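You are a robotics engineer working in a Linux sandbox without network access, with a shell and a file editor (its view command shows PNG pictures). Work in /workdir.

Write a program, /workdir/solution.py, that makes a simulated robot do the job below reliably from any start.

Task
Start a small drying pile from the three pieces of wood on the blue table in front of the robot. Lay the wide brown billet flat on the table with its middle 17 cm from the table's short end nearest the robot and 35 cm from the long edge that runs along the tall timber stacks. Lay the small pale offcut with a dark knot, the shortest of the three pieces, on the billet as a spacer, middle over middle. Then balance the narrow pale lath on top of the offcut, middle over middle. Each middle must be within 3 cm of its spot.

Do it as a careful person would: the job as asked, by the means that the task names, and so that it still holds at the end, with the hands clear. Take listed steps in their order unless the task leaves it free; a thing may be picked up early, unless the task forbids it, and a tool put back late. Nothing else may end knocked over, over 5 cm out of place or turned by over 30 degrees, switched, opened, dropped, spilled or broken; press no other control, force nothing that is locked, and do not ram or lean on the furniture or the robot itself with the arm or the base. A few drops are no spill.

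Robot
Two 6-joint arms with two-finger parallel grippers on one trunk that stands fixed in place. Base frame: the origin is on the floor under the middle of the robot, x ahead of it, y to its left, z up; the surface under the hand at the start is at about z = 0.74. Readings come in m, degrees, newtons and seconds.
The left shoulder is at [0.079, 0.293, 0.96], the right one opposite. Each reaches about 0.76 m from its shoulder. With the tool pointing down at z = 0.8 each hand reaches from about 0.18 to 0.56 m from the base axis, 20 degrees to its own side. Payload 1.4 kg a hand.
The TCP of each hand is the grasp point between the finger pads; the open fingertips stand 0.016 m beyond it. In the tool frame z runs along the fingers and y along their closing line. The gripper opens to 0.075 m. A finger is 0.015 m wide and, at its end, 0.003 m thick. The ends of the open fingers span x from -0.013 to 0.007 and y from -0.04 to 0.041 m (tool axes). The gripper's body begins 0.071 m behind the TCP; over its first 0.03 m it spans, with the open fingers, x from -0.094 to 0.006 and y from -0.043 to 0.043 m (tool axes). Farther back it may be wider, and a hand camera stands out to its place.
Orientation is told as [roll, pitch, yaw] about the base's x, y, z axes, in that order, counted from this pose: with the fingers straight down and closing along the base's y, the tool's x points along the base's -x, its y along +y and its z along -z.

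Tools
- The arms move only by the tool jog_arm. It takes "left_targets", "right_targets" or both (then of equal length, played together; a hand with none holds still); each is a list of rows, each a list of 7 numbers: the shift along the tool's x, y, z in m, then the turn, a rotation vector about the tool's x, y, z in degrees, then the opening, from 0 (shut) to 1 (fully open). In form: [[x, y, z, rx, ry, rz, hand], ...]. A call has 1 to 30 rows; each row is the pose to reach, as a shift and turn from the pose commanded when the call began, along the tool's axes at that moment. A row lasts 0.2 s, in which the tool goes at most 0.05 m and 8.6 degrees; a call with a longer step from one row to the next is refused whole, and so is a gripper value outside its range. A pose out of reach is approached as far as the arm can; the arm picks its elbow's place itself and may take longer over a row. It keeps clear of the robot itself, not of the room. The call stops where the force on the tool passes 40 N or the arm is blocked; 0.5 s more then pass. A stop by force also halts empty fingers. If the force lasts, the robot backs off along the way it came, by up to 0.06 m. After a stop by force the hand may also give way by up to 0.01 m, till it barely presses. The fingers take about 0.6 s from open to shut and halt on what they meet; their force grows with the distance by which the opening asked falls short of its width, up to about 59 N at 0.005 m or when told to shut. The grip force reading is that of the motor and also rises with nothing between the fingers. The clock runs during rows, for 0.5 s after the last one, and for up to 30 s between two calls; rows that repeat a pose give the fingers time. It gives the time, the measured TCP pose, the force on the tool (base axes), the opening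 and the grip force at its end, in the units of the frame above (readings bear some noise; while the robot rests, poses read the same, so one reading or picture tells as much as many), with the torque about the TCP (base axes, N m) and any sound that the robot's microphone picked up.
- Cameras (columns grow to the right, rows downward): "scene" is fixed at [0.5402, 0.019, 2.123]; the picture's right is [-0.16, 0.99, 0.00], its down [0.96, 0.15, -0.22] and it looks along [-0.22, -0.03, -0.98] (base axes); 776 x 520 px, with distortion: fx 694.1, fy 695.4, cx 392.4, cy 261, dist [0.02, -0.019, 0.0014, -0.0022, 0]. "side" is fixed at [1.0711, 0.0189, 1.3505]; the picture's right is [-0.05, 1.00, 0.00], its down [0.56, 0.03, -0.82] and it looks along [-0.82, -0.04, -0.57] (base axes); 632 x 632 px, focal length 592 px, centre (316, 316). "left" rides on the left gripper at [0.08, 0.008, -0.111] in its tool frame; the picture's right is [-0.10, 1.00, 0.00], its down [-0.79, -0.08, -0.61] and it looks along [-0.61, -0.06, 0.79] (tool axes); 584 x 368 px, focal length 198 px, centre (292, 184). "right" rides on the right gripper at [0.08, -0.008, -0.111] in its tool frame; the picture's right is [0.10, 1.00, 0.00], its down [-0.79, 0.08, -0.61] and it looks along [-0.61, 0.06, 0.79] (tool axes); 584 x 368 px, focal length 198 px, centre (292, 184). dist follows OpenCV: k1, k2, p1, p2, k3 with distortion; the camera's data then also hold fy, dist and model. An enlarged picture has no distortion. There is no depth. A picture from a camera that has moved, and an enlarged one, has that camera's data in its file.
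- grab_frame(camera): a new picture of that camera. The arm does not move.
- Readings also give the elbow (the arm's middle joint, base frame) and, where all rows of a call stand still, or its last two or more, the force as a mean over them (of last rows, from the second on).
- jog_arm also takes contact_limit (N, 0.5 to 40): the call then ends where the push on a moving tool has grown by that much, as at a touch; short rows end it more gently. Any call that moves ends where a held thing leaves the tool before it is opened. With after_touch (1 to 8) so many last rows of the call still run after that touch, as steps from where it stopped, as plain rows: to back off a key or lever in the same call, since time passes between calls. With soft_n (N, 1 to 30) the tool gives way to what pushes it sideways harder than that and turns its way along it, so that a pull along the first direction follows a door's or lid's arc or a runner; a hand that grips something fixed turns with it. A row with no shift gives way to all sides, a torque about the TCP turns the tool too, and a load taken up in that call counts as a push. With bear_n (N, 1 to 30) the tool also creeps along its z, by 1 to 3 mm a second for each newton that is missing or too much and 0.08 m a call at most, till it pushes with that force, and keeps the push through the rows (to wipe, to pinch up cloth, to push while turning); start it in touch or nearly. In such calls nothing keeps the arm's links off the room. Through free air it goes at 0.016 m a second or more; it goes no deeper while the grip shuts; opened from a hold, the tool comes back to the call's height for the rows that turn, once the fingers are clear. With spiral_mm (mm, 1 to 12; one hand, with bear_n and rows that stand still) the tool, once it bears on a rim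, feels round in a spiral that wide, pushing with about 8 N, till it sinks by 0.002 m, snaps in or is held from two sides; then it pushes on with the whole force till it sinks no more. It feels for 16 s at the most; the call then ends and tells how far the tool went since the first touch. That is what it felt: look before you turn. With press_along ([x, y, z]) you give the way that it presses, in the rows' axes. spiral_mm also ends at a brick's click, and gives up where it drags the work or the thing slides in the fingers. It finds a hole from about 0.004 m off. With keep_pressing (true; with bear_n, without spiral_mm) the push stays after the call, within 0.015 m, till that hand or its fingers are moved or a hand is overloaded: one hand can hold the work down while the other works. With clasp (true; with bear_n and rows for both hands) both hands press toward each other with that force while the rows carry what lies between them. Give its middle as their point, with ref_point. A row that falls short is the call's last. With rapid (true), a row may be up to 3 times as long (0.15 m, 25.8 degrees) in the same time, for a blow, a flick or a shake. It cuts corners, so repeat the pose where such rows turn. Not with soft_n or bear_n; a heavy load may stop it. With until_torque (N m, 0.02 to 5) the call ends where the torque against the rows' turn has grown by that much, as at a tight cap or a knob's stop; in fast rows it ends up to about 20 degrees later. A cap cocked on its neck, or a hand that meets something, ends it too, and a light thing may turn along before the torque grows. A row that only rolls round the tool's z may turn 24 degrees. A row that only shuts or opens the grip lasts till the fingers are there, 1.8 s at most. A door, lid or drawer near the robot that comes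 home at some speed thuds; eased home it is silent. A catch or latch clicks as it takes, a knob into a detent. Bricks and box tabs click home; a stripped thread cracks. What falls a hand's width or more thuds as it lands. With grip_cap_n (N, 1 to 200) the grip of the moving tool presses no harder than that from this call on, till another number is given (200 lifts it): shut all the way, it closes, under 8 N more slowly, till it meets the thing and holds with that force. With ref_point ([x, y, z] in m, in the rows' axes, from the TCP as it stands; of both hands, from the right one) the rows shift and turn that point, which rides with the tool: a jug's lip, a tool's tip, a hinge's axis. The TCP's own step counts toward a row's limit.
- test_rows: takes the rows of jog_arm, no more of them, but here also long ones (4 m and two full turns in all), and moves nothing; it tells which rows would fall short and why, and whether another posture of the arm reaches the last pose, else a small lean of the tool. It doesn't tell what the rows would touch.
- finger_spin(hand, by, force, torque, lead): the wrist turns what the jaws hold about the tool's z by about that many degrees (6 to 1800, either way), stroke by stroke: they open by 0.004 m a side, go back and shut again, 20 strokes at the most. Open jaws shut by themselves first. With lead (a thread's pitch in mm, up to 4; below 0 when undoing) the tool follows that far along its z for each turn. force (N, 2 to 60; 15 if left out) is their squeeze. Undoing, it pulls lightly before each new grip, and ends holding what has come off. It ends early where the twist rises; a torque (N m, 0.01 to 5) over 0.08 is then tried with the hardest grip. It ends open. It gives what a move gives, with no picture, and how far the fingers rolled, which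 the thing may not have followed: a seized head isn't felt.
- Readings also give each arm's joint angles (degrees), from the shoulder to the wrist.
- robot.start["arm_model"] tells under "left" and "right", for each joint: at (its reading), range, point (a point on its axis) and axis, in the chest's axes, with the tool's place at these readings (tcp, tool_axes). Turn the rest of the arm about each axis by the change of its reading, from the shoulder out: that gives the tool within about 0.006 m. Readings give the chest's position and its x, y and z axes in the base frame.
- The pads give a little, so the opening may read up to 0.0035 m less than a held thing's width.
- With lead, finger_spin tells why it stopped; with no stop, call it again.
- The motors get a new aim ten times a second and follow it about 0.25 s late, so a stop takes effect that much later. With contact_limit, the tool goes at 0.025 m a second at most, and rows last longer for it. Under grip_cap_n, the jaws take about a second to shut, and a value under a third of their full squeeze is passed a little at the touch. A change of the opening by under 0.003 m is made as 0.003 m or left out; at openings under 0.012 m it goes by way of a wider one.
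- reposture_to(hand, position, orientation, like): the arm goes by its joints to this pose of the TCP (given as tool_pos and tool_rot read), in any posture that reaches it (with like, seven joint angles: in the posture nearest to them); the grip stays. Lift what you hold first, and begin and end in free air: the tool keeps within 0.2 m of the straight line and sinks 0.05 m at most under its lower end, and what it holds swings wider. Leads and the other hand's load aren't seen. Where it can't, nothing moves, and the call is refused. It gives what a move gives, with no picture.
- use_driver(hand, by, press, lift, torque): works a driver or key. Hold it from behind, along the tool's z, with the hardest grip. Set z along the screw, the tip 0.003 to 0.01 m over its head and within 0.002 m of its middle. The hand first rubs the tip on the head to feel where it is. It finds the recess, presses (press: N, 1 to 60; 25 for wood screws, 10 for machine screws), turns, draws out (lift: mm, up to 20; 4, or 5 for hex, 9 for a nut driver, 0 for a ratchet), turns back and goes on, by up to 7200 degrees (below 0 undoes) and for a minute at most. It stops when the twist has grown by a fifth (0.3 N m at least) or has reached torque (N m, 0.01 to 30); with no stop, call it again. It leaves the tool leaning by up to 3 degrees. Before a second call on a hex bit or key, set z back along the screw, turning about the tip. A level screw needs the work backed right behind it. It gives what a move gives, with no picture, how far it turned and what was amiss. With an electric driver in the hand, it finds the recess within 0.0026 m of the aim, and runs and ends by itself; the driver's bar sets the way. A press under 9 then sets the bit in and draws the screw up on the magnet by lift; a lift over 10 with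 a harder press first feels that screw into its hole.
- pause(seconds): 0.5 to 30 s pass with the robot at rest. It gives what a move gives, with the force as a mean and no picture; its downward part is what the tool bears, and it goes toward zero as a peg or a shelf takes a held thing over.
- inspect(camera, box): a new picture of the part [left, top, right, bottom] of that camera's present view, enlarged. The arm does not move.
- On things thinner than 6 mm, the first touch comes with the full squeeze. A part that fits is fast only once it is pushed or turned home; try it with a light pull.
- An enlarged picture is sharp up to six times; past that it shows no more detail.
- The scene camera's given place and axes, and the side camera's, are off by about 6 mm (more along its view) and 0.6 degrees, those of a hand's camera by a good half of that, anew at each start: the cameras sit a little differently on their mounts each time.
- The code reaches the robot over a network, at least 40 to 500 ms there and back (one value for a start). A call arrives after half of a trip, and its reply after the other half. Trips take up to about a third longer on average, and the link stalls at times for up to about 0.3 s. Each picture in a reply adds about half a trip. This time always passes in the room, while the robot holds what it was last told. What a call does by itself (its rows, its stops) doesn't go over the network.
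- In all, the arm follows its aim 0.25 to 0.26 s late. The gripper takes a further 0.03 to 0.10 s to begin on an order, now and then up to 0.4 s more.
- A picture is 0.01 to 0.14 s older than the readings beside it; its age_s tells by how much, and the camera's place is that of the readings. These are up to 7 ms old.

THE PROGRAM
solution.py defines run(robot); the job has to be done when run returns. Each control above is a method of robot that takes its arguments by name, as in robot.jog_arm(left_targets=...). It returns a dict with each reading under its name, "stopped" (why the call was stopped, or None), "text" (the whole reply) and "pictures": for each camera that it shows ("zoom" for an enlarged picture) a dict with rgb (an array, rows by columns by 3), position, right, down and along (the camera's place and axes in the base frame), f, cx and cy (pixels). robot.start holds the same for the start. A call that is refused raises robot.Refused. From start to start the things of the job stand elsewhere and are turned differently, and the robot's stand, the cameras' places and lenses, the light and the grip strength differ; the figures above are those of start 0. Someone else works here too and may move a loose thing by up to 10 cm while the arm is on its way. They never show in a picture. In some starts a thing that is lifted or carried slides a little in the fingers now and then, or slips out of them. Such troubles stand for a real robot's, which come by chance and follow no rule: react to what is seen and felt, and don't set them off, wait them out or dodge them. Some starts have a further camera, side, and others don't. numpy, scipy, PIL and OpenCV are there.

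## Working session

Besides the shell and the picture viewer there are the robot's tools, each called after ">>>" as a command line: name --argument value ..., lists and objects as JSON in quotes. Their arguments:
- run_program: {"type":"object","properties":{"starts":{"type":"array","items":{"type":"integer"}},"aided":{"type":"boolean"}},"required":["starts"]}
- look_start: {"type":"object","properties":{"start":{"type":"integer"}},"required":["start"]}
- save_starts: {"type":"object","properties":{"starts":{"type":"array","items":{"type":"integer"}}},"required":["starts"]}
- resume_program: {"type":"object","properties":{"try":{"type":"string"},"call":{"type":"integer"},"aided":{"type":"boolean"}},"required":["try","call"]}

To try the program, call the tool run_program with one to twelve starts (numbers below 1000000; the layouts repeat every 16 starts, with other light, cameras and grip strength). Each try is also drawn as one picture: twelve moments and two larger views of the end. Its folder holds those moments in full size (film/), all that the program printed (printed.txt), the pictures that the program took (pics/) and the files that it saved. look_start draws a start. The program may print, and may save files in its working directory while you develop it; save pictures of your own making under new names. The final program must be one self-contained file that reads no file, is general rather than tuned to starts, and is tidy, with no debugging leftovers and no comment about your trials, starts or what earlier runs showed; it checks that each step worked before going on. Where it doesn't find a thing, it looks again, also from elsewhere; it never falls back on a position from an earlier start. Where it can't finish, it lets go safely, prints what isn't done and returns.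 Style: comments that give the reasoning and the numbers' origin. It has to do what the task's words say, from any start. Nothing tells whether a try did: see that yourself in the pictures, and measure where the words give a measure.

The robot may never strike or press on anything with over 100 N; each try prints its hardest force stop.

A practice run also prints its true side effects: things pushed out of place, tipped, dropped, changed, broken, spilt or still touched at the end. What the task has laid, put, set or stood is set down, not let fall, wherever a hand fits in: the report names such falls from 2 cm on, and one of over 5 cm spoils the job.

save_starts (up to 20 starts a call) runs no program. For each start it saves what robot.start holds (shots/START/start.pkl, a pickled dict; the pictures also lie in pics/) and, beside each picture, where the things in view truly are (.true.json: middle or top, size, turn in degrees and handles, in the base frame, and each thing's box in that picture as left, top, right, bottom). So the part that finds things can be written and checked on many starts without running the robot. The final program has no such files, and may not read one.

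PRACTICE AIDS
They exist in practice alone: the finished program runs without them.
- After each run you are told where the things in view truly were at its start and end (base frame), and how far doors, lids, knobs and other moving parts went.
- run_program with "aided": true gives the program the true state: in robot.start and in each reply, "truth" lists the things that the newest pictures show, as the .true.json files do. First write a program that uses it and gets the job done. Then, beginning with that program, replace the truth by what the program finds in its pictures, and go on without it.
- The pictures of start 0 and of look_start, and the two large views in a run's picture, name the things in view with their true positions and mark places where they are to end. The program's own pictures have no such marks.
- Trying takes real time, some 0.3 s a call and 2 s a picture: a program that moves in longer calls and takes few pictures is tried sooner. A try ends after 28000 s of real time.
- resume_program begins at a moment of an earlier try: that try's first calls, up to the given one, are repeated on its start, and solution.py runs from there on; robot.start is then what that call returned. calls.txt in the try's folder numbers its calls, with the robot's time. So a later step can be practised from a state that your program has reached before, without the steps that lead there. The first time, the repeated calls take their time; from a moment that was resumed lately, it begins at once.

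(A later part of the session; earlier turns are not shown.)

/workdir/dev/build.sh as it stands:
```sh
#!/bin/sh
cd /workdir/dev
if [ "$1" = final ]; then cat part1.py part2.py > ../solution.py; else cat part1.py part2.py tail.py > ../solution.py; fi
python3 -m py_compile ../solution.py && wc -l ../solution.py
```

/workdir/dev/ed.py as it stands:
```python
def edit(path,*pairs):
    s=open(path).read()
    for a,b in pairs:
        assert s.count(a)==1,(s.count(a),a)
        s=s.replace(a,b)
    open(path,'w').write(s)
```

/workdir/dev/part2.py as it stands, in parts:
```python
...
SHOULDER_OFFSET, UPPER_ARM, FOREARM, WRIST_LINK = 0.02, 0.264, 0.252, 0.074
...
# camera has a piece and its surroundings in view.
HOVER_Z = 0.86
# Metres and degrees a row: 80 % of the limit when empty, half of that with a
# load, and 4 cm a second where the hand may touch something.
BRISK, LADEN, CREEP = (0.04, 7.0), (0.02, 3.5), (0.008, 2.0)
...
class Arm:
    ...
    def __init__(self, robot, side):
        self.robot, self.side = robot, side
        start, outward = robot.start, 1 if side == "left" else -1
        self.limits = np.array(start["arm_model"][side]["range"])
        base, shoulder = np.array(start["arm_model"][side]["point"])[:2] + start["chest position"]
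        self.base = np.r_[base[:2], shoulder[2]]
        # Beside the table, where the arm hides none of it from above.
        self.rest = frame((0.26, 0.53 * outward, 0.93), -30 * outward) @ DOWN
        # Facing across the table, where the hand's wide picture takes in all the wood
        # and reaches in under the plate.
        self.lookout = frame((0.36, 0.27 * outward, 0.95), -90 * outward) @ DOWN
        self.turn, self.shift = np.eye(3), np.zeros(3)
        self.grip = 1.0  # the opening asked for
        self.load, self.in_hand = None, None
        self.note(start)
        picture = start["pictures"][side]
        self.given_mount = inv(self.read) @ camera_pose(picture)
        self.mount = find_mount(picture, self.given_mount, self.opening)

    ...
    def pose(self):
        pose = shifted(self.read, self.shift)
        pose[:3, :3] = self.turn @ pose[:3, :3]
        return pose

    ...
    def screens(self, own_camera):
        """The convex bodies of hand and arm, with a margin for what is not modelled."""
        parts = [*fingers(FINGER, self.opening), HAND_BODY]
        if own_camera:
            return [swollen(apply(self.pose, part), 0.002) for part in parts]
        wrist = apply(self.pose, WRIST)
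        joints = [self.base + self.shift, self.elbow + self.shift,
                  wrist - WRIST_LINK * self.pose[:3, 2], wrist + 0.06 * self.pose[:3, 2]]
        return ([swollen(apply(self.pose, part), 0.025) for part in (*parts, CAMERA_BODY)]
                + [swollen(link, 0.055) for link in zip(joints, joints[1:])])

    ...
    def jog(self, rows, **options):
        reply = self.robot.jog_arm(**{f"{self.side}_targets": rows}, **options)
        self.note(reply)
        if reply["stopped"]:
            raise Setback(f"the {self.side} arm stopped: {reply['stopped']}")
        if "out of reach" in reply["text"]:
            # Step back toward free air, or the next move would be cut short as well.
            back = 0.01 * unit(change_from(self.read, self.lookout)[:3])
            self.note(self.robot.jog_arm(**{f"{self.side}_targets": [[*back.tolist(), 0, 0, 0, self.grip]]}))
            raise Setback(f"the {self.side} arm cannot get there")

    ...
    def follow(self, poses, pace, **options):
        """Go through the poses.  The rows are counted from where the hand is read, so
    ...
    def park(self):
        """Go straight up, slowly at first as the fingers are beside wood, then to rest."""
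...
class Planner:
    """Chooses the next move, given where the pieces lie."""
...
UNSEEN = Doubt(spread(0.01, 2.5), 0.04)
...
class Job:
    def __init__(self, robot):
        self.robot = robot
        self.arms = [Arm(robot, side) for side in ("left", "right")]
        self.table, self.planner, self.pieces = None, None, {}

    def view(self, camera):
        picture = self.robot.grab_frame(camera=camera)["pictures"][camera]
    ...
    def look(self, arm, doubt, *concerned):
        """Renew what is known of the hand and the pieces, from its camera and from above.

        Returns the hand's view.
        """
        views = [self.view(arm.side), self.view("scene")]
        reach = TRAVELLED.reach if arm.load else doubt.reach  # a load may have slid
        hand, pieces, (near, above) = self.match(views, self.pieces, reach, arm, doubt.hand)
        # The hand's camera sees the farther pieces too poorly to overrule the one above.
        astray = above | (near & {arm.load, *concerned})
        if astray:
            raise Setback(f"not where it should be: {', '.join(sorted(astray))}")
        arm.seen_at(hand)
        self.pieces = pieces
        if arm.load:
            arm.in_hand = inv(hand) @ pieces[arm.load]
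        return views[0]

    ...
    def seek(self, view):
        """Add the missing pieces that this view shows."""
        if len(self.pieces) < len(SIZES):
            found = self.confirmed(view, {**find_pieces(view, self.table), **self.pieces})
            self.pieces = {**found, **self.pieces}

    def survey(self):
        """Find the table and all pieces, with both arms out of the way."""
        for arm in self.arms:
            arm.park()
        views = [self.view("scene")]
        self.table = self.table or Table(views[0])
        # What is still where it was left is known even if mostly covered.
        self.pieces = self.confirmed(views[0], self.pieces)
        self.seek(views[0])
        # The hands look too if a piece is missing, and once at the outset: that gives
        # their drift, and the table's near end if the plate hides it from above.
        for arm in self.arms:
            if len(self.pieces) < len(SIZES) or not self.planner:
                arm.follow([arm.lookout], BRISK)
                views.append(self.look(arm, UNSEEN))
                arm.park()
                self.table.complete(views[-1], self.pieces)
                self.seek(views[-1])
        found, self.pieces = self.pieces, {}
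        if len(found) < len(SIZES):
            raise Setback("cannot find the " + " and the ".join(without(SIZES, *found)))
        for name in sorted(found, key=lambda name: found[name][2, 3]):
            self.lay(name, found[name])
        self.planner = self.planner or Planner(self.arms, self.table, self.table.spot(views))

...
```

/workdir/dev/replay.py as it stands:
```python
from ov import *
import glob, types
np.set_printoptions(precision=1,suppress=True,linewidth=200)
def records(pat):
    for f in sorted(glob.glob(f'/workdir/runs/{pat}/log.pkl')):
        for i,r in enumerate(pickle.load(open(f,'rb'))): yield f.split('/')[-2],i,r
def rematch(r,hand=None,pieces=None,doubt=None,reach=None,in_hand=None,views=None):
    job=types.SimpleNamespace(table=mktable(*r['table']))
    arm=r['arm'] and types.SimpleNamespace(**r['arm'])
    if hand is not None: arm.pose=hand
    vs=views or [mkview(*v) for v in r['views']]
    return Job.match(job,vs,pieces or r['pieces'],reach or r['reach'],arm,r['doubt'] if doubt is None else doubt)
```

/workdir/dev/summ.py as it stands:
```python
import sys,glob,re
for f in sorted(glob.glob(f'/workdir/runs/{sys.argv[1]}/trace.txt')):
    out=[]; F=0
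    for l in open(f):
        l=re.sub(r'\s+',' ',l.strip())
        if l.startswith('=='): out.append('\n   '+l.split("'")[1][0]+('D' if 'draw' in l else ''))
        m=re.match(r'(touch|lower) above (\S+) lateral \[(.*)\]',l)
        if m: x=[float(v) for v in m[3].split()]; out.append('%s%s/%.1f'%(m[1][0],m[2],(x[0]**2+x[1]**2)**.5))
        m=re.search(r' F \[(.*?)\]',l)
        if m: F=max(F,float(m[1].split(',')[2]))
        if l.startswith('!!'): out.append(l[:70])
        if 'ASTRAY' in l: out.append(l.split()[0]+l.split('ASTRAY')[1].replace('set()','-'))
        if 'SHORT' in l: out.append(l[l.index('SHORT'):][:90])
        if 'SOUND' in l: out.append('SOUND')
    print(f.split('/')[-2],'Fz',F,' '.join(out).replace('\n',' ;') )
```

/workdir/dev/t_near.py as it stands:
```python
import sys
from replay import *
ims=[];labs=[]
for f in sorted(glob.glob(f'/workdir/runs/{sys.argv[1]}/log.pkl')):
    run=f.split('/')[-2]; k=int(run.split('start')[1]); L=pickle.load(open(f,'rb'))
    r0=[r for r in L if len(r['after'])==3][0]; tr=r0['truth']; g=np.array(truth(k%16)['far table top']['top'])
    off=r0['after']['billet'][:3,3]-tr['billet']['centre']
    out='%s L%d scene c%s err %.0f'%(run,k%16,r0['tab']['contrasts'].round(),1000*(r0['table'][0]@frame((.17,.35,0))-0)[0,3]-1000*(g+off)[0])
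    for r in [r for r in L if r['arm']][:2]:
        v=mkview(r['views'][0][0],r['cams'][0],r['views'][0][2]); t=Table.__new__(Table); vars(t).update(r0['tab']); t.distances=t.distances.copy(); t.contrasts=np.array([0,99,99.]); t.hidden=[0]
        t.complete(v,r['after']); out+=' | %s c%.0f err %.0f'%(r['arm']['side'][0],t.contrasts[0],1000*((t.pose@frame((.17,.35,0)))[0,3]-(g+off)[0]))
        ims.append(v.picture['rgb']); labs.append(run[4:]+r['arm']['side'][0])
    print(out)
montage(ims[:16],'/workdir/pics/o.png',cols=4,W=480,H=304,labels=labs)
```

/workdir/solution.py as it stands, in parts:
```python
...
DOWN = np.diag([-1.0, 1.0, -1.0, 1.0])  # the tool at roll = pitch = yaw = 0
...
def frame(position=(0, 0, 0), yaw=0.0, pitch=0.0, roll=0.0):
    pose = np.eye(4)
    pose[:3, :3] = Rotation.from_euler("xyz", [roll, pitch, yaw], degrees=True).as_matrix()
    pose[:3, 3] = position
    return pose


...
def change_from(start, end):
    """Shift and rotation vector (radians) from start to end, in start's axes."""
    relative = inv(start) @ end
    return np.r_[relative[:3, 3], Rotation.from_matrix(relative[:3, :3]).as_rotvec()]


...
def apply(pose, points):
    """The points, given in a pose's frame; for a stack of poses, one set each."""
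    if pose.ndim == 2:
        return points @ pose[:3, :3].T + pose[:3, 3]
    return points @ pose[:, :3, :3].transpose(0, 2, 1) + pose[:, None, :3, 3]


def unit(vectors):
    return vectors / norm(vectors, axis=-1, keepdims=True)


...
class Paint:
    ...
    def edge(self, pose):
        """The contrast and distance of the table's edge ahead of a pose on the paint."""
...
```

View /workdir/pics/o.png

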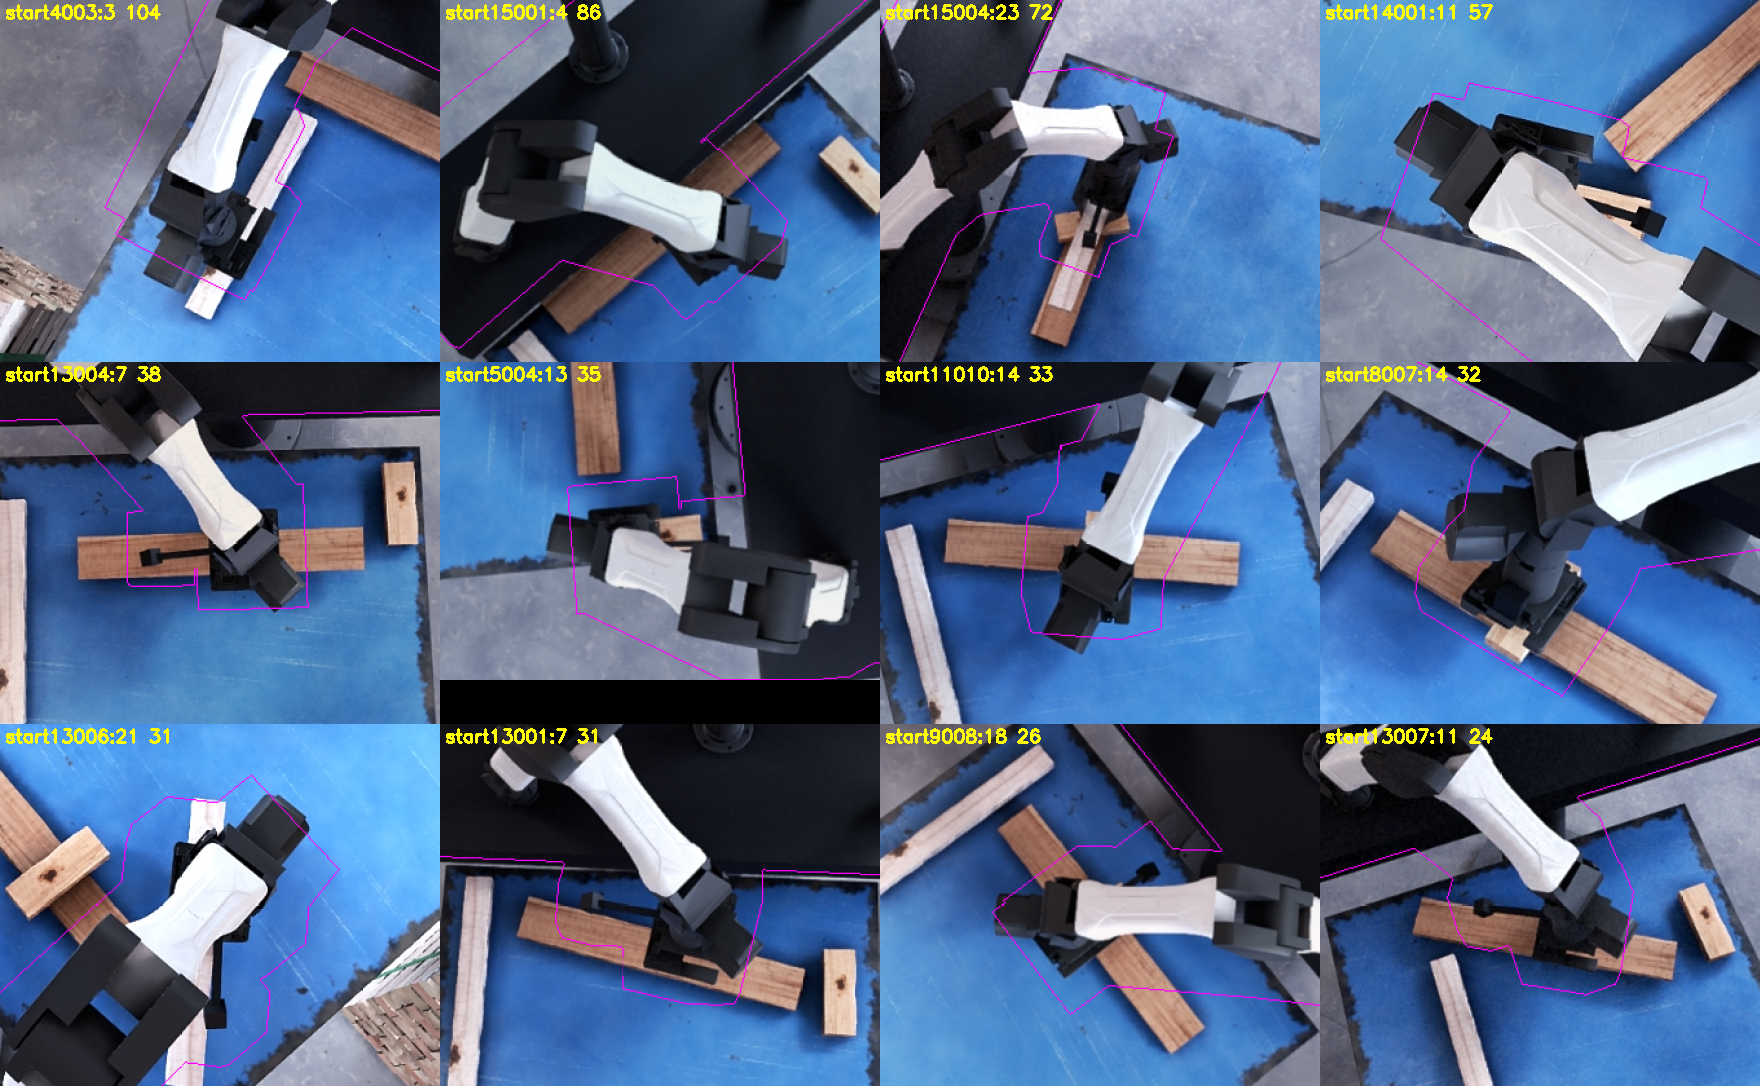

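```bash
cd /workdir/dev; python3 - <<'EOF'
from ed import edit
edit('part2.py',
('''        joints = [self.base + self.shift, self.elbow + self.shift,
                  wrist - WRIST_LINK * self.pose[:3, 2], wrist + 0.06 * self.pose[:3, 2]]
''','''        motor = wrist + 0.05 * unit((wrist - self.base) * (1, 1, 0))  # it juts out ahead
        joints = [self.base + self.shift, self.elbow + self.shift,
                  wrist - WRIST_LINK * self.pose[:3, 2], motor, wrist + 0.06 * self.pose[:3, 2]]
'''),
('''        self.robot, self.side = robot, side
        start, outward = robot.start, 1 if side == "left" else -1
''','''        self.robot, self.side, self.outward = robot, side, 1 if side == "left" else -1
        start = robot.start
'''),
('''        self.rest = frame((0.26, 0.53 * outward, 0.93), -30 * outward) @ DOWN
        # Facing across the table, where the hand's wide picture takes in all the wood
        # and reaches in under the plate.
        self.lookout = frame((0.36, 0.27 * outward, 0.95), -90 * outward) @ DOWN
''','''        self.rest = frame((0.26, 0.53 * self.outward, 0.93), -30 * self.outward) @ DOWN
'''),
("unit(change_from(self.read, self.lookout)[:3])","unit(apply(inv(self.read), FREE_AIR))"),
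("HOVER_Z = 0.86\n","HOVER_Z = 0.86\nFREE_AIR = np.array([0.36, 0, 0.94])  # well inside both arms' reach and far from everything\n"),
('''    def survey(self):
''','''    def look_across(self, arm):
        """Look over the table with a hand's camera from just inside a long edge.  The wide
        picture takes in all the wood and reaches in under the plate."""
        inside = apply(self.table.pose, np.array([0.2, 0.11 if arm.outward < 0 else self.table.width - 0.11, 0]))
        arm.follow([frame(FREE_AIR + (0, inside[1], 0), -90 * arm.outward) @ DOWN], BRISK)
        view = self.look(arm, UNSEEN)
        arm.park()
        return view

    def survey(self):
'''),
('''                arm.follow([arm.lookout], BRISK)
                views.append(self.look(arm, UNSEEN))
                arm.park()
''','''                views.append(self.look_across(arm))
'''),
('''        self.seek(views[0])
''','''        # A piece that was missed from above and yet has not moved was only hidden by an
        # arm, as it would be again; leave it to the hand's camera for one round.
        self.missed, self.hidden = set(), self.missed & set(self.pieces)
        self.seek(views[0])
'''),
('''        astray = above | (near & {arm.load, *concerned})
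''','''        self.missed = above - self.hidden
        astray = self.missed | (near & {arm.load, *concerned})
'''),
("        self.table, self.planner, self.pieces = None, None, {}\n","        self.table, self.planner, self.pieces = None, None, {}\n        self.missed, self.hidden = set(), set()\n"),
)
EOF
./build.sh; cat >> ../solution.py <<'EOF'
Planner.open_steps=lambda self,pieces: []
EOF
```

```text
1341 ../solution.py
```

>>> run_program --starts '[16025,16017,16049,16057,16005,16006,16007,16008,16010,16011,16012,16013]' --aided true

```text
start 16025: the program ran to its end; ended at 32 s after 11 calls; force stops 0; side effects: none; picture: runs/021_start16025/film.png
truly, at the start (base frame, m): wide wooden billet middle [0.186, -0.086, 0.749], turned 180.0 degrees; far table top top [0.32, -0.08, 0.74], turned 90.0 degrees; wooden offcut middle [0.332, 0.193, 0.751], turned 90.0 degrees; short pale lath middle [0.346, -0.366, 0.751], turned 90.0 degrees
truly, at the end (base frame, m): wide wooden billet middle [0.186, -0.086, 0.749], turned 180.0 degrees; far table top top [0.32, -0.08, 0.74], turned 90.0 degrees; wooden offcut middle [0.332, 0.193, 0.751], turned 90.0 degrees; short pale lath middle [0.346, -0.366, 0.751], turned 90.0 degrees
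The pile stands.
clock 31.6

start 16017: the program ran to its end; ended at 30 s after 11 calls; force stops 0; side effects: none; picture: runs/021_start16017/film.png
truly, at the start (base frame, m): wide wooden billet middle [0.311, 0.023, 0.749], turned 180.0 degrees; far table top top [0.32, -0.08, 0.74], turned 90.0 degrees; wooden offcut middle [0.464, 0.176, 0.751], turned 90.0 degrees; short pale lath middle [0.456, -0.27, 0.751], turned 90.0 degrees
truly, at the end (base frame, m): wide wooden billet middle [0.311, 0.023, 0.749], turned 180.0 degrees; far table top top [0.32, -0.08, 0.74], turned 90.0 degrees; wooden offcut middle [0.464, 0.176, 0.751], turned 90.0 degrees; short pale lath middle [0.456, -0.27, 0.751], turned 90.0 degrees
The pile stands.
clock 30.4

start 16049: the program ran to its end; ended at 30 s after 11 calls; force stops 0; side effects: none; picture: runs/021_start16049/film.png
truly, at the start (base frame, m): wide wooden billet middle [0.311, 0.023, 0.749], turned 180.0 degrees; far table top top [0.32, -0.08, 0.74], turned 90.0 degrees; wooden offcut middle [0.464, 0.176, 0.751], turned 90.0 degrees; short pale lath middle [0.456, -0.27, 0.751], turned 90.0 degrees
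truly, at the end (base frame, m): wide wooden billet middle [0.311, 0.023, 0.749], turned 180.0 degrees; far table top top [0.32, -0.08, 0.74], turned 90.0 degrees; wooden offcut middle [0.464, 0.176, 0.751], turned 90.0 degrees; short pale lath middle [0.456, -0.27, 0.751], turned 90.0 degrees
The pile stands.
clock 29.8

start 16057: the program ran to its end; ended at 31 s after 11 calls; force stops 0; side effects: none; picture: runs/021_start16057/film.png
truly, at the start (base frame, m): wide wooden billet middle [0.186, -0.086, 0.749], turned 180.0 degrees; far table top top [0.32, -0.08, 0.74], turned 90.0 degrees; wooden offcut middle [0.332, 0.193, 0.751], turned 90.0 degrees; short pale lath middle [0.346, -0.366, 0.751], turned 90.0 degrees
truly, at the end (base frame, m): wide wooden billet middle [0.186, -0.086, 0.749], turned 180.0 degrees; far table top top [0.32, -0.08, 0.74], turned 90.0 degrees; wooden offcut middle [0.332, 0.193, 0.751], turned 90.0 degrees; short pale lath middle [0.346, -0.366, 0.751], turned 90.0 degrees
The pile stands.
clock 31.3

start 16005: the program ran to its end; ended at 32 s after 11 calls; force stops 0; side effects: none; picture: runs/021_start16005/film.png
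truly, at the start (base frame, m): wide wooden billet middle [0.368, -0.003, 0.749], turned 180.0 degrees; far table top top [0.42, -0.08, 0.74], turned 90.0 degrees; wooden offcut middle [0.478, 0.229, 0.751], turned 90.0 degrees; short pale lath middle [0.527, -0.365, 0.751], turned 90.0 degrees
truly, at the end (base frame, m): wide wooden billet middle [0.368, -0.003, 0.749], turned 180.0 degrees; far table top top [0.42, -0.08, 0.74], turned 90.0 degrees; wooden offcut middle [0.478, 0.229, 0.751], turned 90.0 degrees; short pale lath middle [0.527, -0.365, 0.751], turned 90.0 degrees
The pile stands.
clock 31.9

start 16006: the program ran to its end; ended at 33 s after 11 calls; force stops 0; side effects: none; picture: runs/021_start16006/film.png
truly, at the start (base frame, m): wide wooden billet middle [0.248, -0.122, 0.749], turned 180.0 degrees; far table top top [0.37, -0.13, 0.74], turned 90.0 degrees; wooden offcut middle [0.313, 0.162, 0.751], turned 90.0 degrees; short pale lath middle [0.437, -0.423, 0.751], turned 90.0 degrees
truly, at the end (base frame, m): wide wooden billet middle [0.248, -0.122, 0.749], turned 180.0 degrees; far table top top [0.37, -0.13, 0.74], turned 90.0 degrees; wooden offcut middle [0.313, 0.162, 0.751], turned 90.0 degrees; short pale lath middle [0.437, -0.423, 0.751], turned 90.0 degrees
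The pile stands.
clock 33.1

start 16007: the program ran to its end; ended at 31 s after 11 calls; force stops 0; side effects: none; picture: runs/021_start16007/film.png
truly, at the start (base frame, m): wide wooden billet middle [0.268, -0.035, 0.749], turned 180.0 degrees; far table top top [0.37, -0.08, 0.74], turned 90.0 degrees; wooden offcut middle [0.347, 0.237, 0.751], turned 90.0 degrees; short pale lath middle [0.515, -0.356, 0.751], turned 90.0 degrees
truly, at the end (base frame, m): wide wooden billet middle [0.268, -0.035, 0.749], turned 180.0 degrees; far table top top [0.37, -0.08, 0.74], turned 90.0 degrees; wooden offcut middle [0.347, 0.237, 0.751], turned 90.0 degrees; short pale lath middle [0.515, -0.356, 0.751], turned 90.0 degrees
The pile stands.
clock 31.4

start 16008: the program ran to its end; ended at 28 s after 11 calls; force stops 0; side effects: none; picture: runs/021_start16008/film.png
truly, at the start (base frame, m): wide wooden billet middle [0.405, -0.008, 0.749], turned 180.0 degrees; far table top top [0.37, -0.08, 0.74], turned 90.0 degrees; wooden offcut middle [0.52, 0.179, 0.751], turned 90.0 degrees; short pale lath middle [0.69, -0.29, 0.751], turned 90.0 degrees
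truly, at the end (base frame, m): wide wooden billet middle [0.405, -0.008, 0.749], turned 180.0 degrees; far table top top [0.37, -0.08, 0.74], turned 90.0 degrees; wooden offcut middle [0.52, 0.179, 0.751], turned 90.0 degrees; short pale lath middle [0.69, -0.29, 0.751], turned 90.0 degrees
The pile stands.
clock 27.5

start 16010: the program ran to its end; ended at 29 s after 11 calls; force stops 0; side effects: none; picture: runs/021_start16010/film.png
truly, at the start (base frame, m): wide wooden billet middle [0.34, 0.1, 0.749], turned 180.0 degrees; far table top top [0.47, 0.02, 0.74], turned 90.0 degrees; wooden offcut middle [0.463, 0.282, 0.751], turned 90.0 degrees; short pale lath middle [0.609, -0.277, 0.751], turned 90.0 degrees
truly, at the end (base frame, m): wide wooden billet middle [0.34, 0.1, 0.749], turned 180.0 degrees; far table top top [0.47, 0.02, 0.74], turned 90.0 degrees; wooden offcut middle [0.463, 0.282, 0.751], turned 90.0 degrees; short pale lath middle [0.609, -0.277, 0.751], turned 90.0 degrees
The pile stands.
clock 29.3

start 16011: the program ran to its end; ended at 33 s after 11 calls; force stops 0; side effects: none; picture: runs/021_start16011/film.png
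truly, at the start (base frame, m): wide wooden billet middle [0.241, 0.027, 0.749], turned 180.0 degrees; far table top top [0.37, -0.08, 0.74], turned 90.0 degrees; wooden offcut middle [0.456, 0.238, 0.751], turned 90.0 degrees; short pale lath middle [0.505, -0.358, 0.751], turned 90.0 degrees
truly, at the end (base frame, m): wide wooden billet middle [0.241, 0.027, 0.749], turned 180.0 degrees; far table top top [0.37, -0.08, 0.74], turned 90.0 degrees; wooden offcut middle [0.456, 0.238, 0.751], turned 90.0 degrees; short pale lath middle [0.505, -0.358, 0.751], turned 90.0 degrees
The pile stands.
clock 32.4

start 16012: the program ran to its end; ended at 28 s after 11 calls; force stops 0; side effects: none; picture: runs/021_start16012/film.png
truly, at the start (base frame, m): wide wooden billet middle [0.261, -0.041, 0.749], turned 180.0 degrees; far table top top [0.37, -0.08, 0.74], turned 90.0 degrees; wooden offcut middle [0.294, 0.219, 0.751], turned 90.0 degrees; short pale lath middle [0.444, -0.393, 0.751], turned 90.0 degrees
truly, at the end (base frame, m): wide wooden billet middle [0.261, -0.041, 0.749], turned 180.0 degrees; far table top top [0.37, -0.08, 0.74], turned 90.0 degrees; wooden offcut middle [0.294, 0.219, 0.751], turned 90.0 degrees; short pale lath middle [0.444, -0.393, 0.751], turned 90.0 degrees
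The pile stands.
clock 28.2

start 16013: the program ran to its end; ended at 31 s after 11 calls; force stops 0; side effects: none; picture: runs/021_start16013/film.png
truly, at the start (base frame, m): wide wooden billet middle [0.317, -0.018, 0.749], turned 180.0 degrees; far table top top [0.42, -0.03, 0.74], turned 90.0 degrees; wooden offcut middle [0.425, 0.264, 0.751], turned 90.0 degrees; short pale lath middle [0.569, -0.161, 0.751], turned 90.0 degrees
truly, at the end (base frame, m): wide wooden billet middle [0.317, -0.018, 0.749], turned 180.0 degrees; far table top top [0.42, -0.03, 0.74], turned 90.0 degrees; wooden offcut middle [0.425, 0.264, 0.751], turned 90.0 degrees; short pale lath middle [0.569, -0.161, 0.751], turned 90.0 degrees
The pile stands.
clock 30.5
```

```bash
cd /workdir/dev; python3 t_near.py '021*'; python3 summ.py '021*'; python3 t_arm.py '021*'; python3 t_near.py '021*' >/dev/null
```

```text
021_start16005 L5 scene c[85. 76. 62.] err 4 | l c18 err 6 | r c12 err 4
021_start16006 L6 scene c[124.  58.  89.] err 3 | l c0 err 3 | r c35 err 7
021_start16007 L7 scene c[120.  84.  98.] err 1 | l c50 err -1 | r c37 err 5
021_start16008 L8 scene c[110.  62.  89.] err 1 | l c37 err 1 | r c41 err -2
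021_start16010 L10 scene c[129.  82.  37.] err 1 | l c0 err 1 | r c24 err 1
021_start16011 L11 scene c[147.  70.  37.] err -0 | l c0 err -0 | r c43 err 6
021_start16012 L12 scene c[142.  23.  11.] err 1 | l c0 err 1 | r c42 err 3
021_start16013 L13 scene c[122.  61.  85.] err 0 | l c13 err 2 | r c16 err 1
021_start16017 L1 scene c[  0.  64. 109.] err 7 | l c44 err 5 | r c74 err 3
021_start16025 L9 scene c[ 0. 93. 77.] err 8 | l c39 err 5 | r c21 err 5
021_start16049 L1 scene c[196.  55.  54.] err 3 | l c0 err 3 | r c73 err 5
021_start16057 L9 scene c[ 0. 90. 87.] err 11 | l c44 err 4 | r c19 err 6
021_start16005 Fz 0 
021_start16006 Fz 0 
021_start16007 Fz 0.3 
021_start16008 Fz 0 
021_start16010 Fz 0 
021_start16011 Fz 0 
021_start16012 Fz 0 
021_start16013 Fz 0.3 
021_start16017 Fz 0 
021_start16025 Fz 0.1 
021_start16049 Fz 0 
021_start16057 Fz 0 
24 [0, 0, 0, 0, 0]
```

```bash
cd /workdir; ls; ls dev; cat dev/build.sh; wc -l dev/part1.py dev/part2.py; ls runs | tail -30
```

```text
__pycache__
dev
pics
runs
shots
solution.py
start0
build.sh
col.py
common.py
crop.py
e1.py
ed.py
err1.pkl
err1.py
explib.py
faults.py
fbuild.sh
fit0.py
ov.py
part1.py
part1_v15.py
part2.py
part2_v15.py
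replay.py
summ.py
t_abs.py
t_arm.py
t_b.py
t_blue.py
t_dbg.py
t_final.py
t_ih.py
t_mc.py
t_mount.py
t_near.py
t_plan.py
t_prof.py
t_re.py
t_tab2.py
t_table.py
t_table2.py
t_table3.py
t_table4.py
t_w.py
tail.py
tips.py
tr.sh
#!/bin/sh
cd /workdir/dev
if [ "$1" = final ]; then cat part1.py part2.py > ../solution.py; else cat part1.py part2.py tail.py > ../solution.py; fi
python3 -m py_compile ../solution.py && wc -l ../solution.py
  591 dev/part1.py
  697 dev/part2.py
 1288 total
019_start14009
019_start15000
019_start15001
019_start15002
019_start15003
019_start15004
020_start14001
020_start14009
020_start16000
020_start16001
020_start16002
020_start16003
020_start16004
020_start16009
020_start16017
020_start16025
020_start16033
020_start16041
021_start16005
021_start16006
021_start16007
021_start16008
021_start16010
021_start16011
021_start16012
021_start16013
021_start16017
021_start16025
021_start16049
021_start16057
```

```bash
cd /workdir; cat dev/part1.py | sed -n 1,420p
```

```text
"""Start a drying pile: billet on the table, offcut across it, lath on top.

The program goes round one loop: park the arms, survey the table from above,
and do the first step of the job that does not hold yet.  A piece that was
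moved, slipped or came to lie badly is thus simply taken up again.

All poses are 4 x 4 matrices in the base frame as the scene camera sees it.
A piece's x runs along its length and its z up through its thickness.
"""
import itertools
from collections import Counter, namedtuple

import cv2
import numpy as np
from numpy.linalg import inv, norm
from scipy.ndimage import correlate1d, map_coordinates
from scipy.optimize import linprog
from scipy.signal import fftconvolve
from scipy.spatial import ConvexHull
from scipy.spatial.transform import Rotation

# ------------------------------------------------------------------ the job

# From the bottom of the pile up: length, mean width and thickness.
SIZES = {"billet": np.array([0.440, 0.065, 0.018]),
         "offcut": np.array([0.130, 0.048, 0.023]),
         "lath": np.array([0.344, 0.040, 0.022])}
TABLE_Z = 0.74
FROM_NEAR_END, FROM_STACK_EDGE = 0.17, 0.35
# Half of the 3 cm allowed: the rest covers the error of measuring, and the lath
# needs its middle well within the 2.3 cm half-width of the offcut under it.
TOLERANCE = 0.015

# ---------------------------------------------------------------- the robot

DOWN = np.diag([-1.0, 1.0, -1.0, 1.0])  # the tool at roll = pitch = yaw = 0
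FULL_OPENING = 0.075
# The plate that carries the arms overhangs the table's near end.
PLATE_MIDDLE, PLATE_SIZE = np.array([0.02, 0, 0.825]), np.array([0.28, 0.88, 0.05])
# Tool frame, y counted outward from a finger's pad.  The finger is a wedge from
# its 3 mm tip back to the slide; the outline is what the hand camera sees of it.
FINGER = np.array([[0.007, 0, 0.016], [-0.008, 0, 0.016], [0.007, 0.003, 0.016],
                   [-0.008, 0.003, 0.016], [0.007, 0, -0.071], [-0.08, 0, -0.071],
                   [0.007, 0.028, -0.06], [-0.08, 0.028, -0.071]])
FINGER_OUTLINE = np.array([[-0.021, 0, -0.0055], [-0.006, 0, 0.0125], [0.005, 0, 0.0125],
                           [0.005, 0.003, 0.0125], [0.005, 0.009, -0.0155]])
HAND_BODY = np.array(list(itertools.product((-0.094, 0.007), (-0.06, 0, 0.06), (-0.068, -0.11))))
CAMERA_BODY = np.array(list(itertools.product((0.06, 0.1), (-0.025, 0.025), (-0.093, -0.13))))


class Setback(Exception):
    """A step did not go as planned; the table has to be surveyed again."""


# ----------------------------------------------------------------- geometry

CORNERS = np.array(list(itertools.product((-1.0, 1.0), repeat=3)))
OUTLINE = np.array([[1.0, 1, 0], [-1, 1, 0], [-1, -1, 0], [1, -1, 0]])


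def frame(position=(0, 0, 0), yaw=0.0, pitch=0.0, roll=0.0):
    pose = np.eye(4)
    pose[:3, :3] = Rotation.from_euler("xyz", [roll, pitch, yaw], degrees=True).as_matrix()
    pose[:3, 3] = position
    return pose


def step(change):
    """The pose given by a shift and a rotation vector (radians)."""
    pose = np.eye(4)
    pose[:3, :3] = cv2.Rodrigues(np.asarray(change[3:], float))[0]
    pose[:3, 3] = change[:3]
    return pose


def change_from(start, end):
    """Shift and rotation vector (radians) from start to end, in start's axes."""
    relative = inv(start) @ end
    return np.r_[relative[:3, 3], Rotation.from_matrix(relative[:3, :3]).as_rotvec()]


def between(start, end, share):
    return start @ step(share * change_from(start, end))


def shifted(pose, shift):
    moved = pose.copy()
    moved[..., :3, 3] += shift
    return moved


def raised(pose, height):
    return shifted(pose, (0, 0, height))


def apply(pose, points):
    """The points, given in a pose's frame; for a stack of poses, one set each."""
    if pose.ndim == 2:
        return points @ pose[:3, :3].T + pose[:3, 3]
    return points @ pose[:, :3, :3].transpose(0, 2, 1) + pose[:, None, :3, 3]


def unit(vectors):
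    return vectors / norm(vectors, axis=-1, keepdims=True)


def yaw_of(pose):
    return np.degrees(np.arctan2(pose[1, 0], pose[0, 0]))


def apart(a, b):
    """Distance between two poses as seen from above."""
    return norm(a[:2, 3] - b[:2, 3])


def is_level(pose):
    return pose[2, 2] > np.cos(np.radians(1.0))


def lying(name, place, yaw, on=TABLE_Z):
    """The pose of a piece that lies flat on a surface of the given height."""
    return frame((place[0], place[1], on + SIZES[name][2] / 2), yaw)


def corners(name, pose):
    return apply(pose, CORNERS * SIZES[name] / 2)


def top_of(name, pose):
    return corners(name, pose)[:, 2].max()


def footprint(name, pose, grow=0.0):
    return apply(pose, OUTLINE * (SIZES[name] / 2 + grow))[:, :2]


def gap(a, b):
    """The widest lane between two footprints; below zero where they overlap."""
    axes = unit(np.array([a[1] - a[0], a[2] - a[1], b[1] - b[0], b[2] - b[1]])).T
    a, b = a @ axes, b @ axes
    return np.maximum(a.min(0) - b.max(0), b.min(0) - a.max(0)).max()


def overlap(a, b):
    """The corners of the area that two footprints share."""
    area, shared = cv2.intersectConvexConvex(a.astype(np.float32), b.astype(np.float32))
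    return shared.reshape(-1, 2).astype(float) if area > 0 else np.empty((0, 2))


def swollen(points, margin):
    return (np.reshape(points, (-1, 1, 3)) + margin * CORNERS).reshape(-1, 3)


def solid(points):
    """The faces of the convex body round the points, for use with blocks()."""
    return np.unique(ConvexHull(points).equations.round(6), axis=0)


def blocks(body, eye, points):
    """For each point, whether the convex body lies between it and the eye."""
    slope = (points - eye) @ body[:, :3].T
    slope[slope == 0] = 1e-12
    crossing = -(body[:, :3] @ eye + body[:, 3]) / slope
    enter = np.where(slope < 0, crossing, 0).max(-1, initial=0)
    leave = np.where(slope > 0, crossing, 1).min(-1, initial=1)
    return enter < leave


def fingers(shape, opening):
    """A finger's points for both fingers, at that opening."""
    return [(shape + (0, opening / 2, 0)) * (1, side, 1) for side in (1, -1)]


# ----------------------------------------------------------------- pictures

WOOD = 1.65  # View.wood above this is wood


class View:
    """A picture with its camera, the bodies that hide things in it, and its colours."""

    def __init__(self, picture, pose, screens=()):
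        self.picture, self.pose = picture, pose
        # Kept in the camera's frame: a hand's fingers go with its camera's pose.
        self.screens = [solid(apply(inv(pose), points)) for points in screens]
        self.rgb = cv2.GaussianBlur(picture["rgb"].astype(np.float32), (0, 0), 0.6)
        red, blue = np.log(self.rgb[..., 0] + 8), np.log(self.rgb[..., 2] + 8)
        # Red over blue is the same in light and shade: near -0.9 on the table,
        # 0 on the lath, 0.2 on the offcut and 0.45 on the billet.
        self.warmth = red - blue
        # Some brightness added parts wood (about 2) from the table's dark
        # chipped rim (1.2) as well as from its paint (0.6).
        self.wood = self.warmth + 0.35 * red
        self.pale = blue - 2 * self.warmth

    @property
    def eye(self):
        return self.pose[:3, 3]

    def pixels(self, points):
        """Columns and rows of the points; far outside for those not ahead."""
        local = apply(inv(self.pose), points)
        depth = np.maximum(local[..., 2], 1e-6)
        x, y = local[..., 0] / depth, local[..., 1] / depth
        # The lens polynomial folds back far outside the picture, so cap its radius.
        r2 = np.minimum(x * x + y * y, 1.0)
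        k1, k2, p1, p2, k3 = self.picture.get("dist", np.zeros(5))
        gain = 1 + r2 * (k1 + r2 * (k2 + r2 * k3))
        xc, yc = np.clip(x, -1, 1), np.clip(y, -1, 1)
        x, y = (x * gain + 2 * p1 * xc * yc + p2 * (r2 + 2 * xc * xc),
                y * gain + 2 * p2 * xc * yc + p1 * (r2 + 2 * yc * yc))
        lens = self.picture
        return np.stack([lens["f"] * x + lens["cx"] - 0.5,
                         lens.get("fy", lens["f"]) * y + lens["cy"] - 0.5], -1)

    def read(self, image, points):
        columns, rows = np.moveaxis(self.pixels(points), -1, 0)
        return map_coordinates(image, [rows, columns], order=1, mode="nearest")

    def sees(self, points, bodies=()):
        pixels = self.pixels(points)
        seen = ((pixels > 1) & (pixels < np.array(self.pale.shape[::-1]) - 2)).all(-1)
        for body in self.screens:
            seen[seen] = ~blocks(body, np.zeros(3), apply(inv(self.pose), points[seen]))
        for body in bodies:
            seen[seen] = ~blocks(body, self.eye, points[seen])
        return seen

    def at_height(self, points, height):
        """Where the lines of sight through the points meet that height."""
        rays = points - self.eye
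        return self.eye + rays * (height - self.eye[2]) / np.minimum(rays[..., 2:], -1e-6)


def camera_pose(picture):
    pose = np.eye(4)
    axes = np.transpose([picture["right"], picture["down"], picture["along"]])
    pose[:3, :3] = Rotation.from_matrix(axes).as_matrix()
    pose[:3, 3] = picture["position"]
    return pose


def grid(xs, ys, height):
    x, y = np.meshgrid(xs, ys, indexing="ij")
    return np.stack([x, y, np.full_like(x, height)], -1)


def find_mount(picture, mount, opening):
    """Correct a hand camera's place on its hand by where it sees the fingers.

    The given place is some 3 mm off, and the billet leaves the open jaws only
    5 mm a side.  The shift that puts the outline on the sharpest edges wins.
    """
    view = View(picture, mount)
    colour = np.log(view.rgb + 20)
    points, across = [], []
    for outline in fingers(FINGER_OUTLINE, opening):
        for a, b in zip(outline, outline[1:]):
            count = max(2, int(norm(b - a) / 0.0015))
            line = a + np.outer((np.arange(count) + 0.5) / count, b - a)
            points.append(line)
            across.append(0.0007 * unit(np.cross(line - view.eye, b - a)))
    points, across = np.vstack(points), np.vstack(across)
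    best = np.zeros(3)
    for spacing, count in ((0.001, 8), (0.00025, 4)):
        shifts = best + spacing * np.array(list(itertools.product(range(-count, count + 1), repeat=3)))
        moved = points - shifts[:, None]
        contrast = norm([view.read(channel, moved + across) - view.read(channel, moved - across)
                         for channel in np.moveaxis(colour, -1, 0)], axis=0)
        best = shifts[np.sqrt(contrast).sum(1).argmax()]
    return shifted(mount, best)


# ------------------------------------------------- finding table and pieces

class Paint:
    """A view laid out on the table's plane: where it shows blue paint, and how bright it is."""

    SPACING, CORNER = 0.002, np.array([0, -0.9, TABLE_Z])

    def __init__(self, view, bodies=()):
        points = self.CORNER + self.SPACING * grid(np.arange(500.0), np.arange(900.0), 0)
        seen, warmth = view.sees(points, bodies), view.read(view.warmth, points)
        blue = seen & (warmth < -0.5) & (view.read(view.rgb[..., 2], points) > 55)  # black has no hue
        if blue.sum() * self.SPACING ** 2 < 0.03:
            raise Setback("cannot find the table")
        # Under a blue cast shaded greys turn bluish too, but the paint stays well ahead.
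        blue &= warmth < np.median(warmth[blue]) + 0.4
        self.middle = np.median(points[blue], axis=0)
        # Wood may be lying on the paint or not, so it does not count either way.
        paint = np.where(seen & (view.read(view.wood, points) < WOOD), blue, np.nan)
        brightness = np.where(seen, np.log(view.read(view.rgb.mean(-1), points) + 8), np.nan)
        self.maps = np.dstack([paint, brightness]).astype(np.float32)

    def edge(self, pose):
        """The contrast and distance of the table's edge ahead of a pose on the paint."""
        strips = apply(pose, grid(np.arange(0, 0.65, 0.001), np.arange(-0.45, 0.45, 0.005), 0))
        cells = ((strips - self.CORNER) / self.SPACING).astype(np.float32)
        sample = cv2.remap(self.maps, cells[..., 1], cells[..., 0], cv2.INTER_LINEAR,
                           borderValue=(np.nan, np.nan))
        paint, brightness = np.moveaxis(sample[:, np.nansum(sample[..., 0], 0) > 30], -1, 0)
        # The paint is chipped off a dark rim.  Within 15 mm of where it has dwindled to
        # a tenth, the table ends at the straight line where the lighter floor begins.
        ended = np.nansum(paint, 1) < 0.1 * np.isfinite(paint).sum(1)
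        rim = min(np.argmax(ended | np.isnan(brightness).all(1)), 600)
        rise = np.fmax(brightness[rim + 6:rim + 19] - brightness[rim:rim + 13], 0)
        # A camera's error can shift the plate by 3 cm in its picture, so an edge that
        # close to a hidden place may be the plate's own.
        contrast = rise[:, np.isfinite(brightness[rim + 35])].sum(1)
        return contrast.max(), 0.001 * (rim + 3 + contrast.argmax())


class Table:
    """The table top, by its near end and its right and left edges."""

    HEADINGS = (180, -90, 90)
    CLEAR = 10  # contrast; a clean edge gives about 2 for each centimetre of its length

    def __init__(self, view):
        paint = Paint(view)

        def edges(yaw):
            return np.transpose([paint.edge(frame(paint.middle, yaw + turn)) for turn in self.HEADINGS])

        def sharpness(yaw):
            return edges(yaw)[0].sum()

        rough = max(range(-30, 31), key=sharpness)
        yaw = max(rough + np.arange(-1, 1, 0.1), key=sharpness)
        self.middle = frame(paint.middle, yaw)
        self.contrasts, self.distances = edges(yaw)
        self.hidden = np.flatnonzero(self.contrasts < self.CLEAR)

    def complete(self, view, pieces):
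        """Seek the edges that the first view did not show, starting 15 cm inside them."""
        bodies = [solid(swollen(corners(name, pose), 0.004)) for name, pose in pieces.items()]
        for index in self.hidden:
            inside = self.distances[index] - 0.15
            pose = self.middle @ frame(yaw=self.HEADINGS[index]) @ frame((inside, 0, 0))
            contrast, distance = Paint(view, bodies).edge(pose)
            if contrast > max(self.contrasts[index], self.CLEAR):
                self.contrasts[index], self.distances[index] = contrast, inside + distance

    @property
    def pose(self):
        """At the near right corner, with x along the table."""
        return self.middle @ frame((*-self.distances[:2], 0))

    @property
    def width(self):
        return self.distances[1:].sum()

    def inset(self, points):
        """How far inside the near end and the long edges the points lie."""
        x, y = np.moveaxis((points[..., :2] - self.middle[:2, 3]) @ self.middle[:2, :2], -1, 0)
        near, right, left = self.distances
        return np.minimum(near + x, np.minimum(right + y, left - y))

    def spot(self, views):
        """The pile's spot.  The stacks are beyond the long edge where more timber shows."""
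        if self.contrasts.min() < self.CLEAR:
            raise Setback("cannot find the table's edges")
        beyond, timber = np.arange(0.1, 0.6, 0.02), []
        for across in (-beyond, self.width + beyond):
            points = apply(self.pose, grid(np.arange(0, 1.5, 0.02), across, 0))
            timber.append(sum((view.sees(points) & (view.read(view.wood, points) > 1.9)).sum()
                              for view in views))
        from_right = FROM_STACK_EDGE if timber[0] >= timber[1] else self.width - FROM_STACK_EDGE
        return self.pose @ frame((FROM_NEAR_END, from_right, 0))


CELL = 0.004
# View.pale of each piece, counted from that of the lath, the palest.
PALENESS = {"billet": -1.45, "offcut": -0.5, "lath": 0.0}


def best_rectangle(name, inside, around):
    """Cell and yaw at which a piece's rectangle collects the most of both maps."""
    length, width = SIZES[name][:2] / 2
    reach = int(length / CELL) + 8
    x, y = np.mgrid[-reach:reach + 1, -reach:reach + 1] * CELL

    def match(yaw):
        cos, sin = np.cos(np.radians(yaw)), np.sin(np.radians(yaw))
        outside = np.maximum(abs(cos * x + sin * y) - length, abs(cos * y - sin * x) - width)
        body = np.clip(0.5 - outside / CELL, 0, 1)
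        ring = np.clip(2 - abs(outside - 0.007) / CELL, 0, 1)
        score = sum(fftconvolve(image, (kernel / kernel.sum()).astype(np.float32), "same")
                    for image, kernel in ((inside, body), (around, ring)))
        return score.max(), np.unravel_index(score.argmax(), score.shape), yaw

    coarse = max(match(yaw) for yaw in range(0, 180, 5))[2]
    return max(match(coarse + turn) for turn in range(-3, 4))[1:]


def find_pieces(view, table):
    """The poses of those pieces that the view shows, stacked or not."""
    height = TABLE_Z + 0.02
    points = apply(table.pose, grid(np.arange(-0.12, 0.9, CELL),
                                    np.arange(-0.12, table.width + 0.12, CELL), height - TABLE_Z))
    seen = view.sees(points) & (table.inset(view.at_height(points, TABLE_Z)) > -0.005)
    wood = seen & (view.read(view.wood, points) > WOOD)
    if wood.sum() < 180:  # less than half of the smallest piece
        return {}
    # The lath is a quarter of all the wood and never lies covered for long, so the
    # palest tenth gives its colour under whatever light and colour cast.
    pale = view.read(view.pale, points)
    pale -= np.percentile(pale[wood], 90)
    kind = np.argmin([abs(pale - value) for value in PALENESS.values()], axis=0)

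    def covered(name, pose, grow):
        return (abs(apply(inv(pose), points))[..., :2] < SIZES[name][:2] / 2 + grow).all(-1)

    tops, claimed = {}, np.zeros_like(wood)
    for name in ("lath", "billet", "offcut"):
        own = wood & (kind == list(PALENESS).index(name))
        if name == "offcut":
            # Its colour lies between the others', so let it have all that they leave.
            own = wood & (own | ~claimed)
            if "lath" in tops:
```

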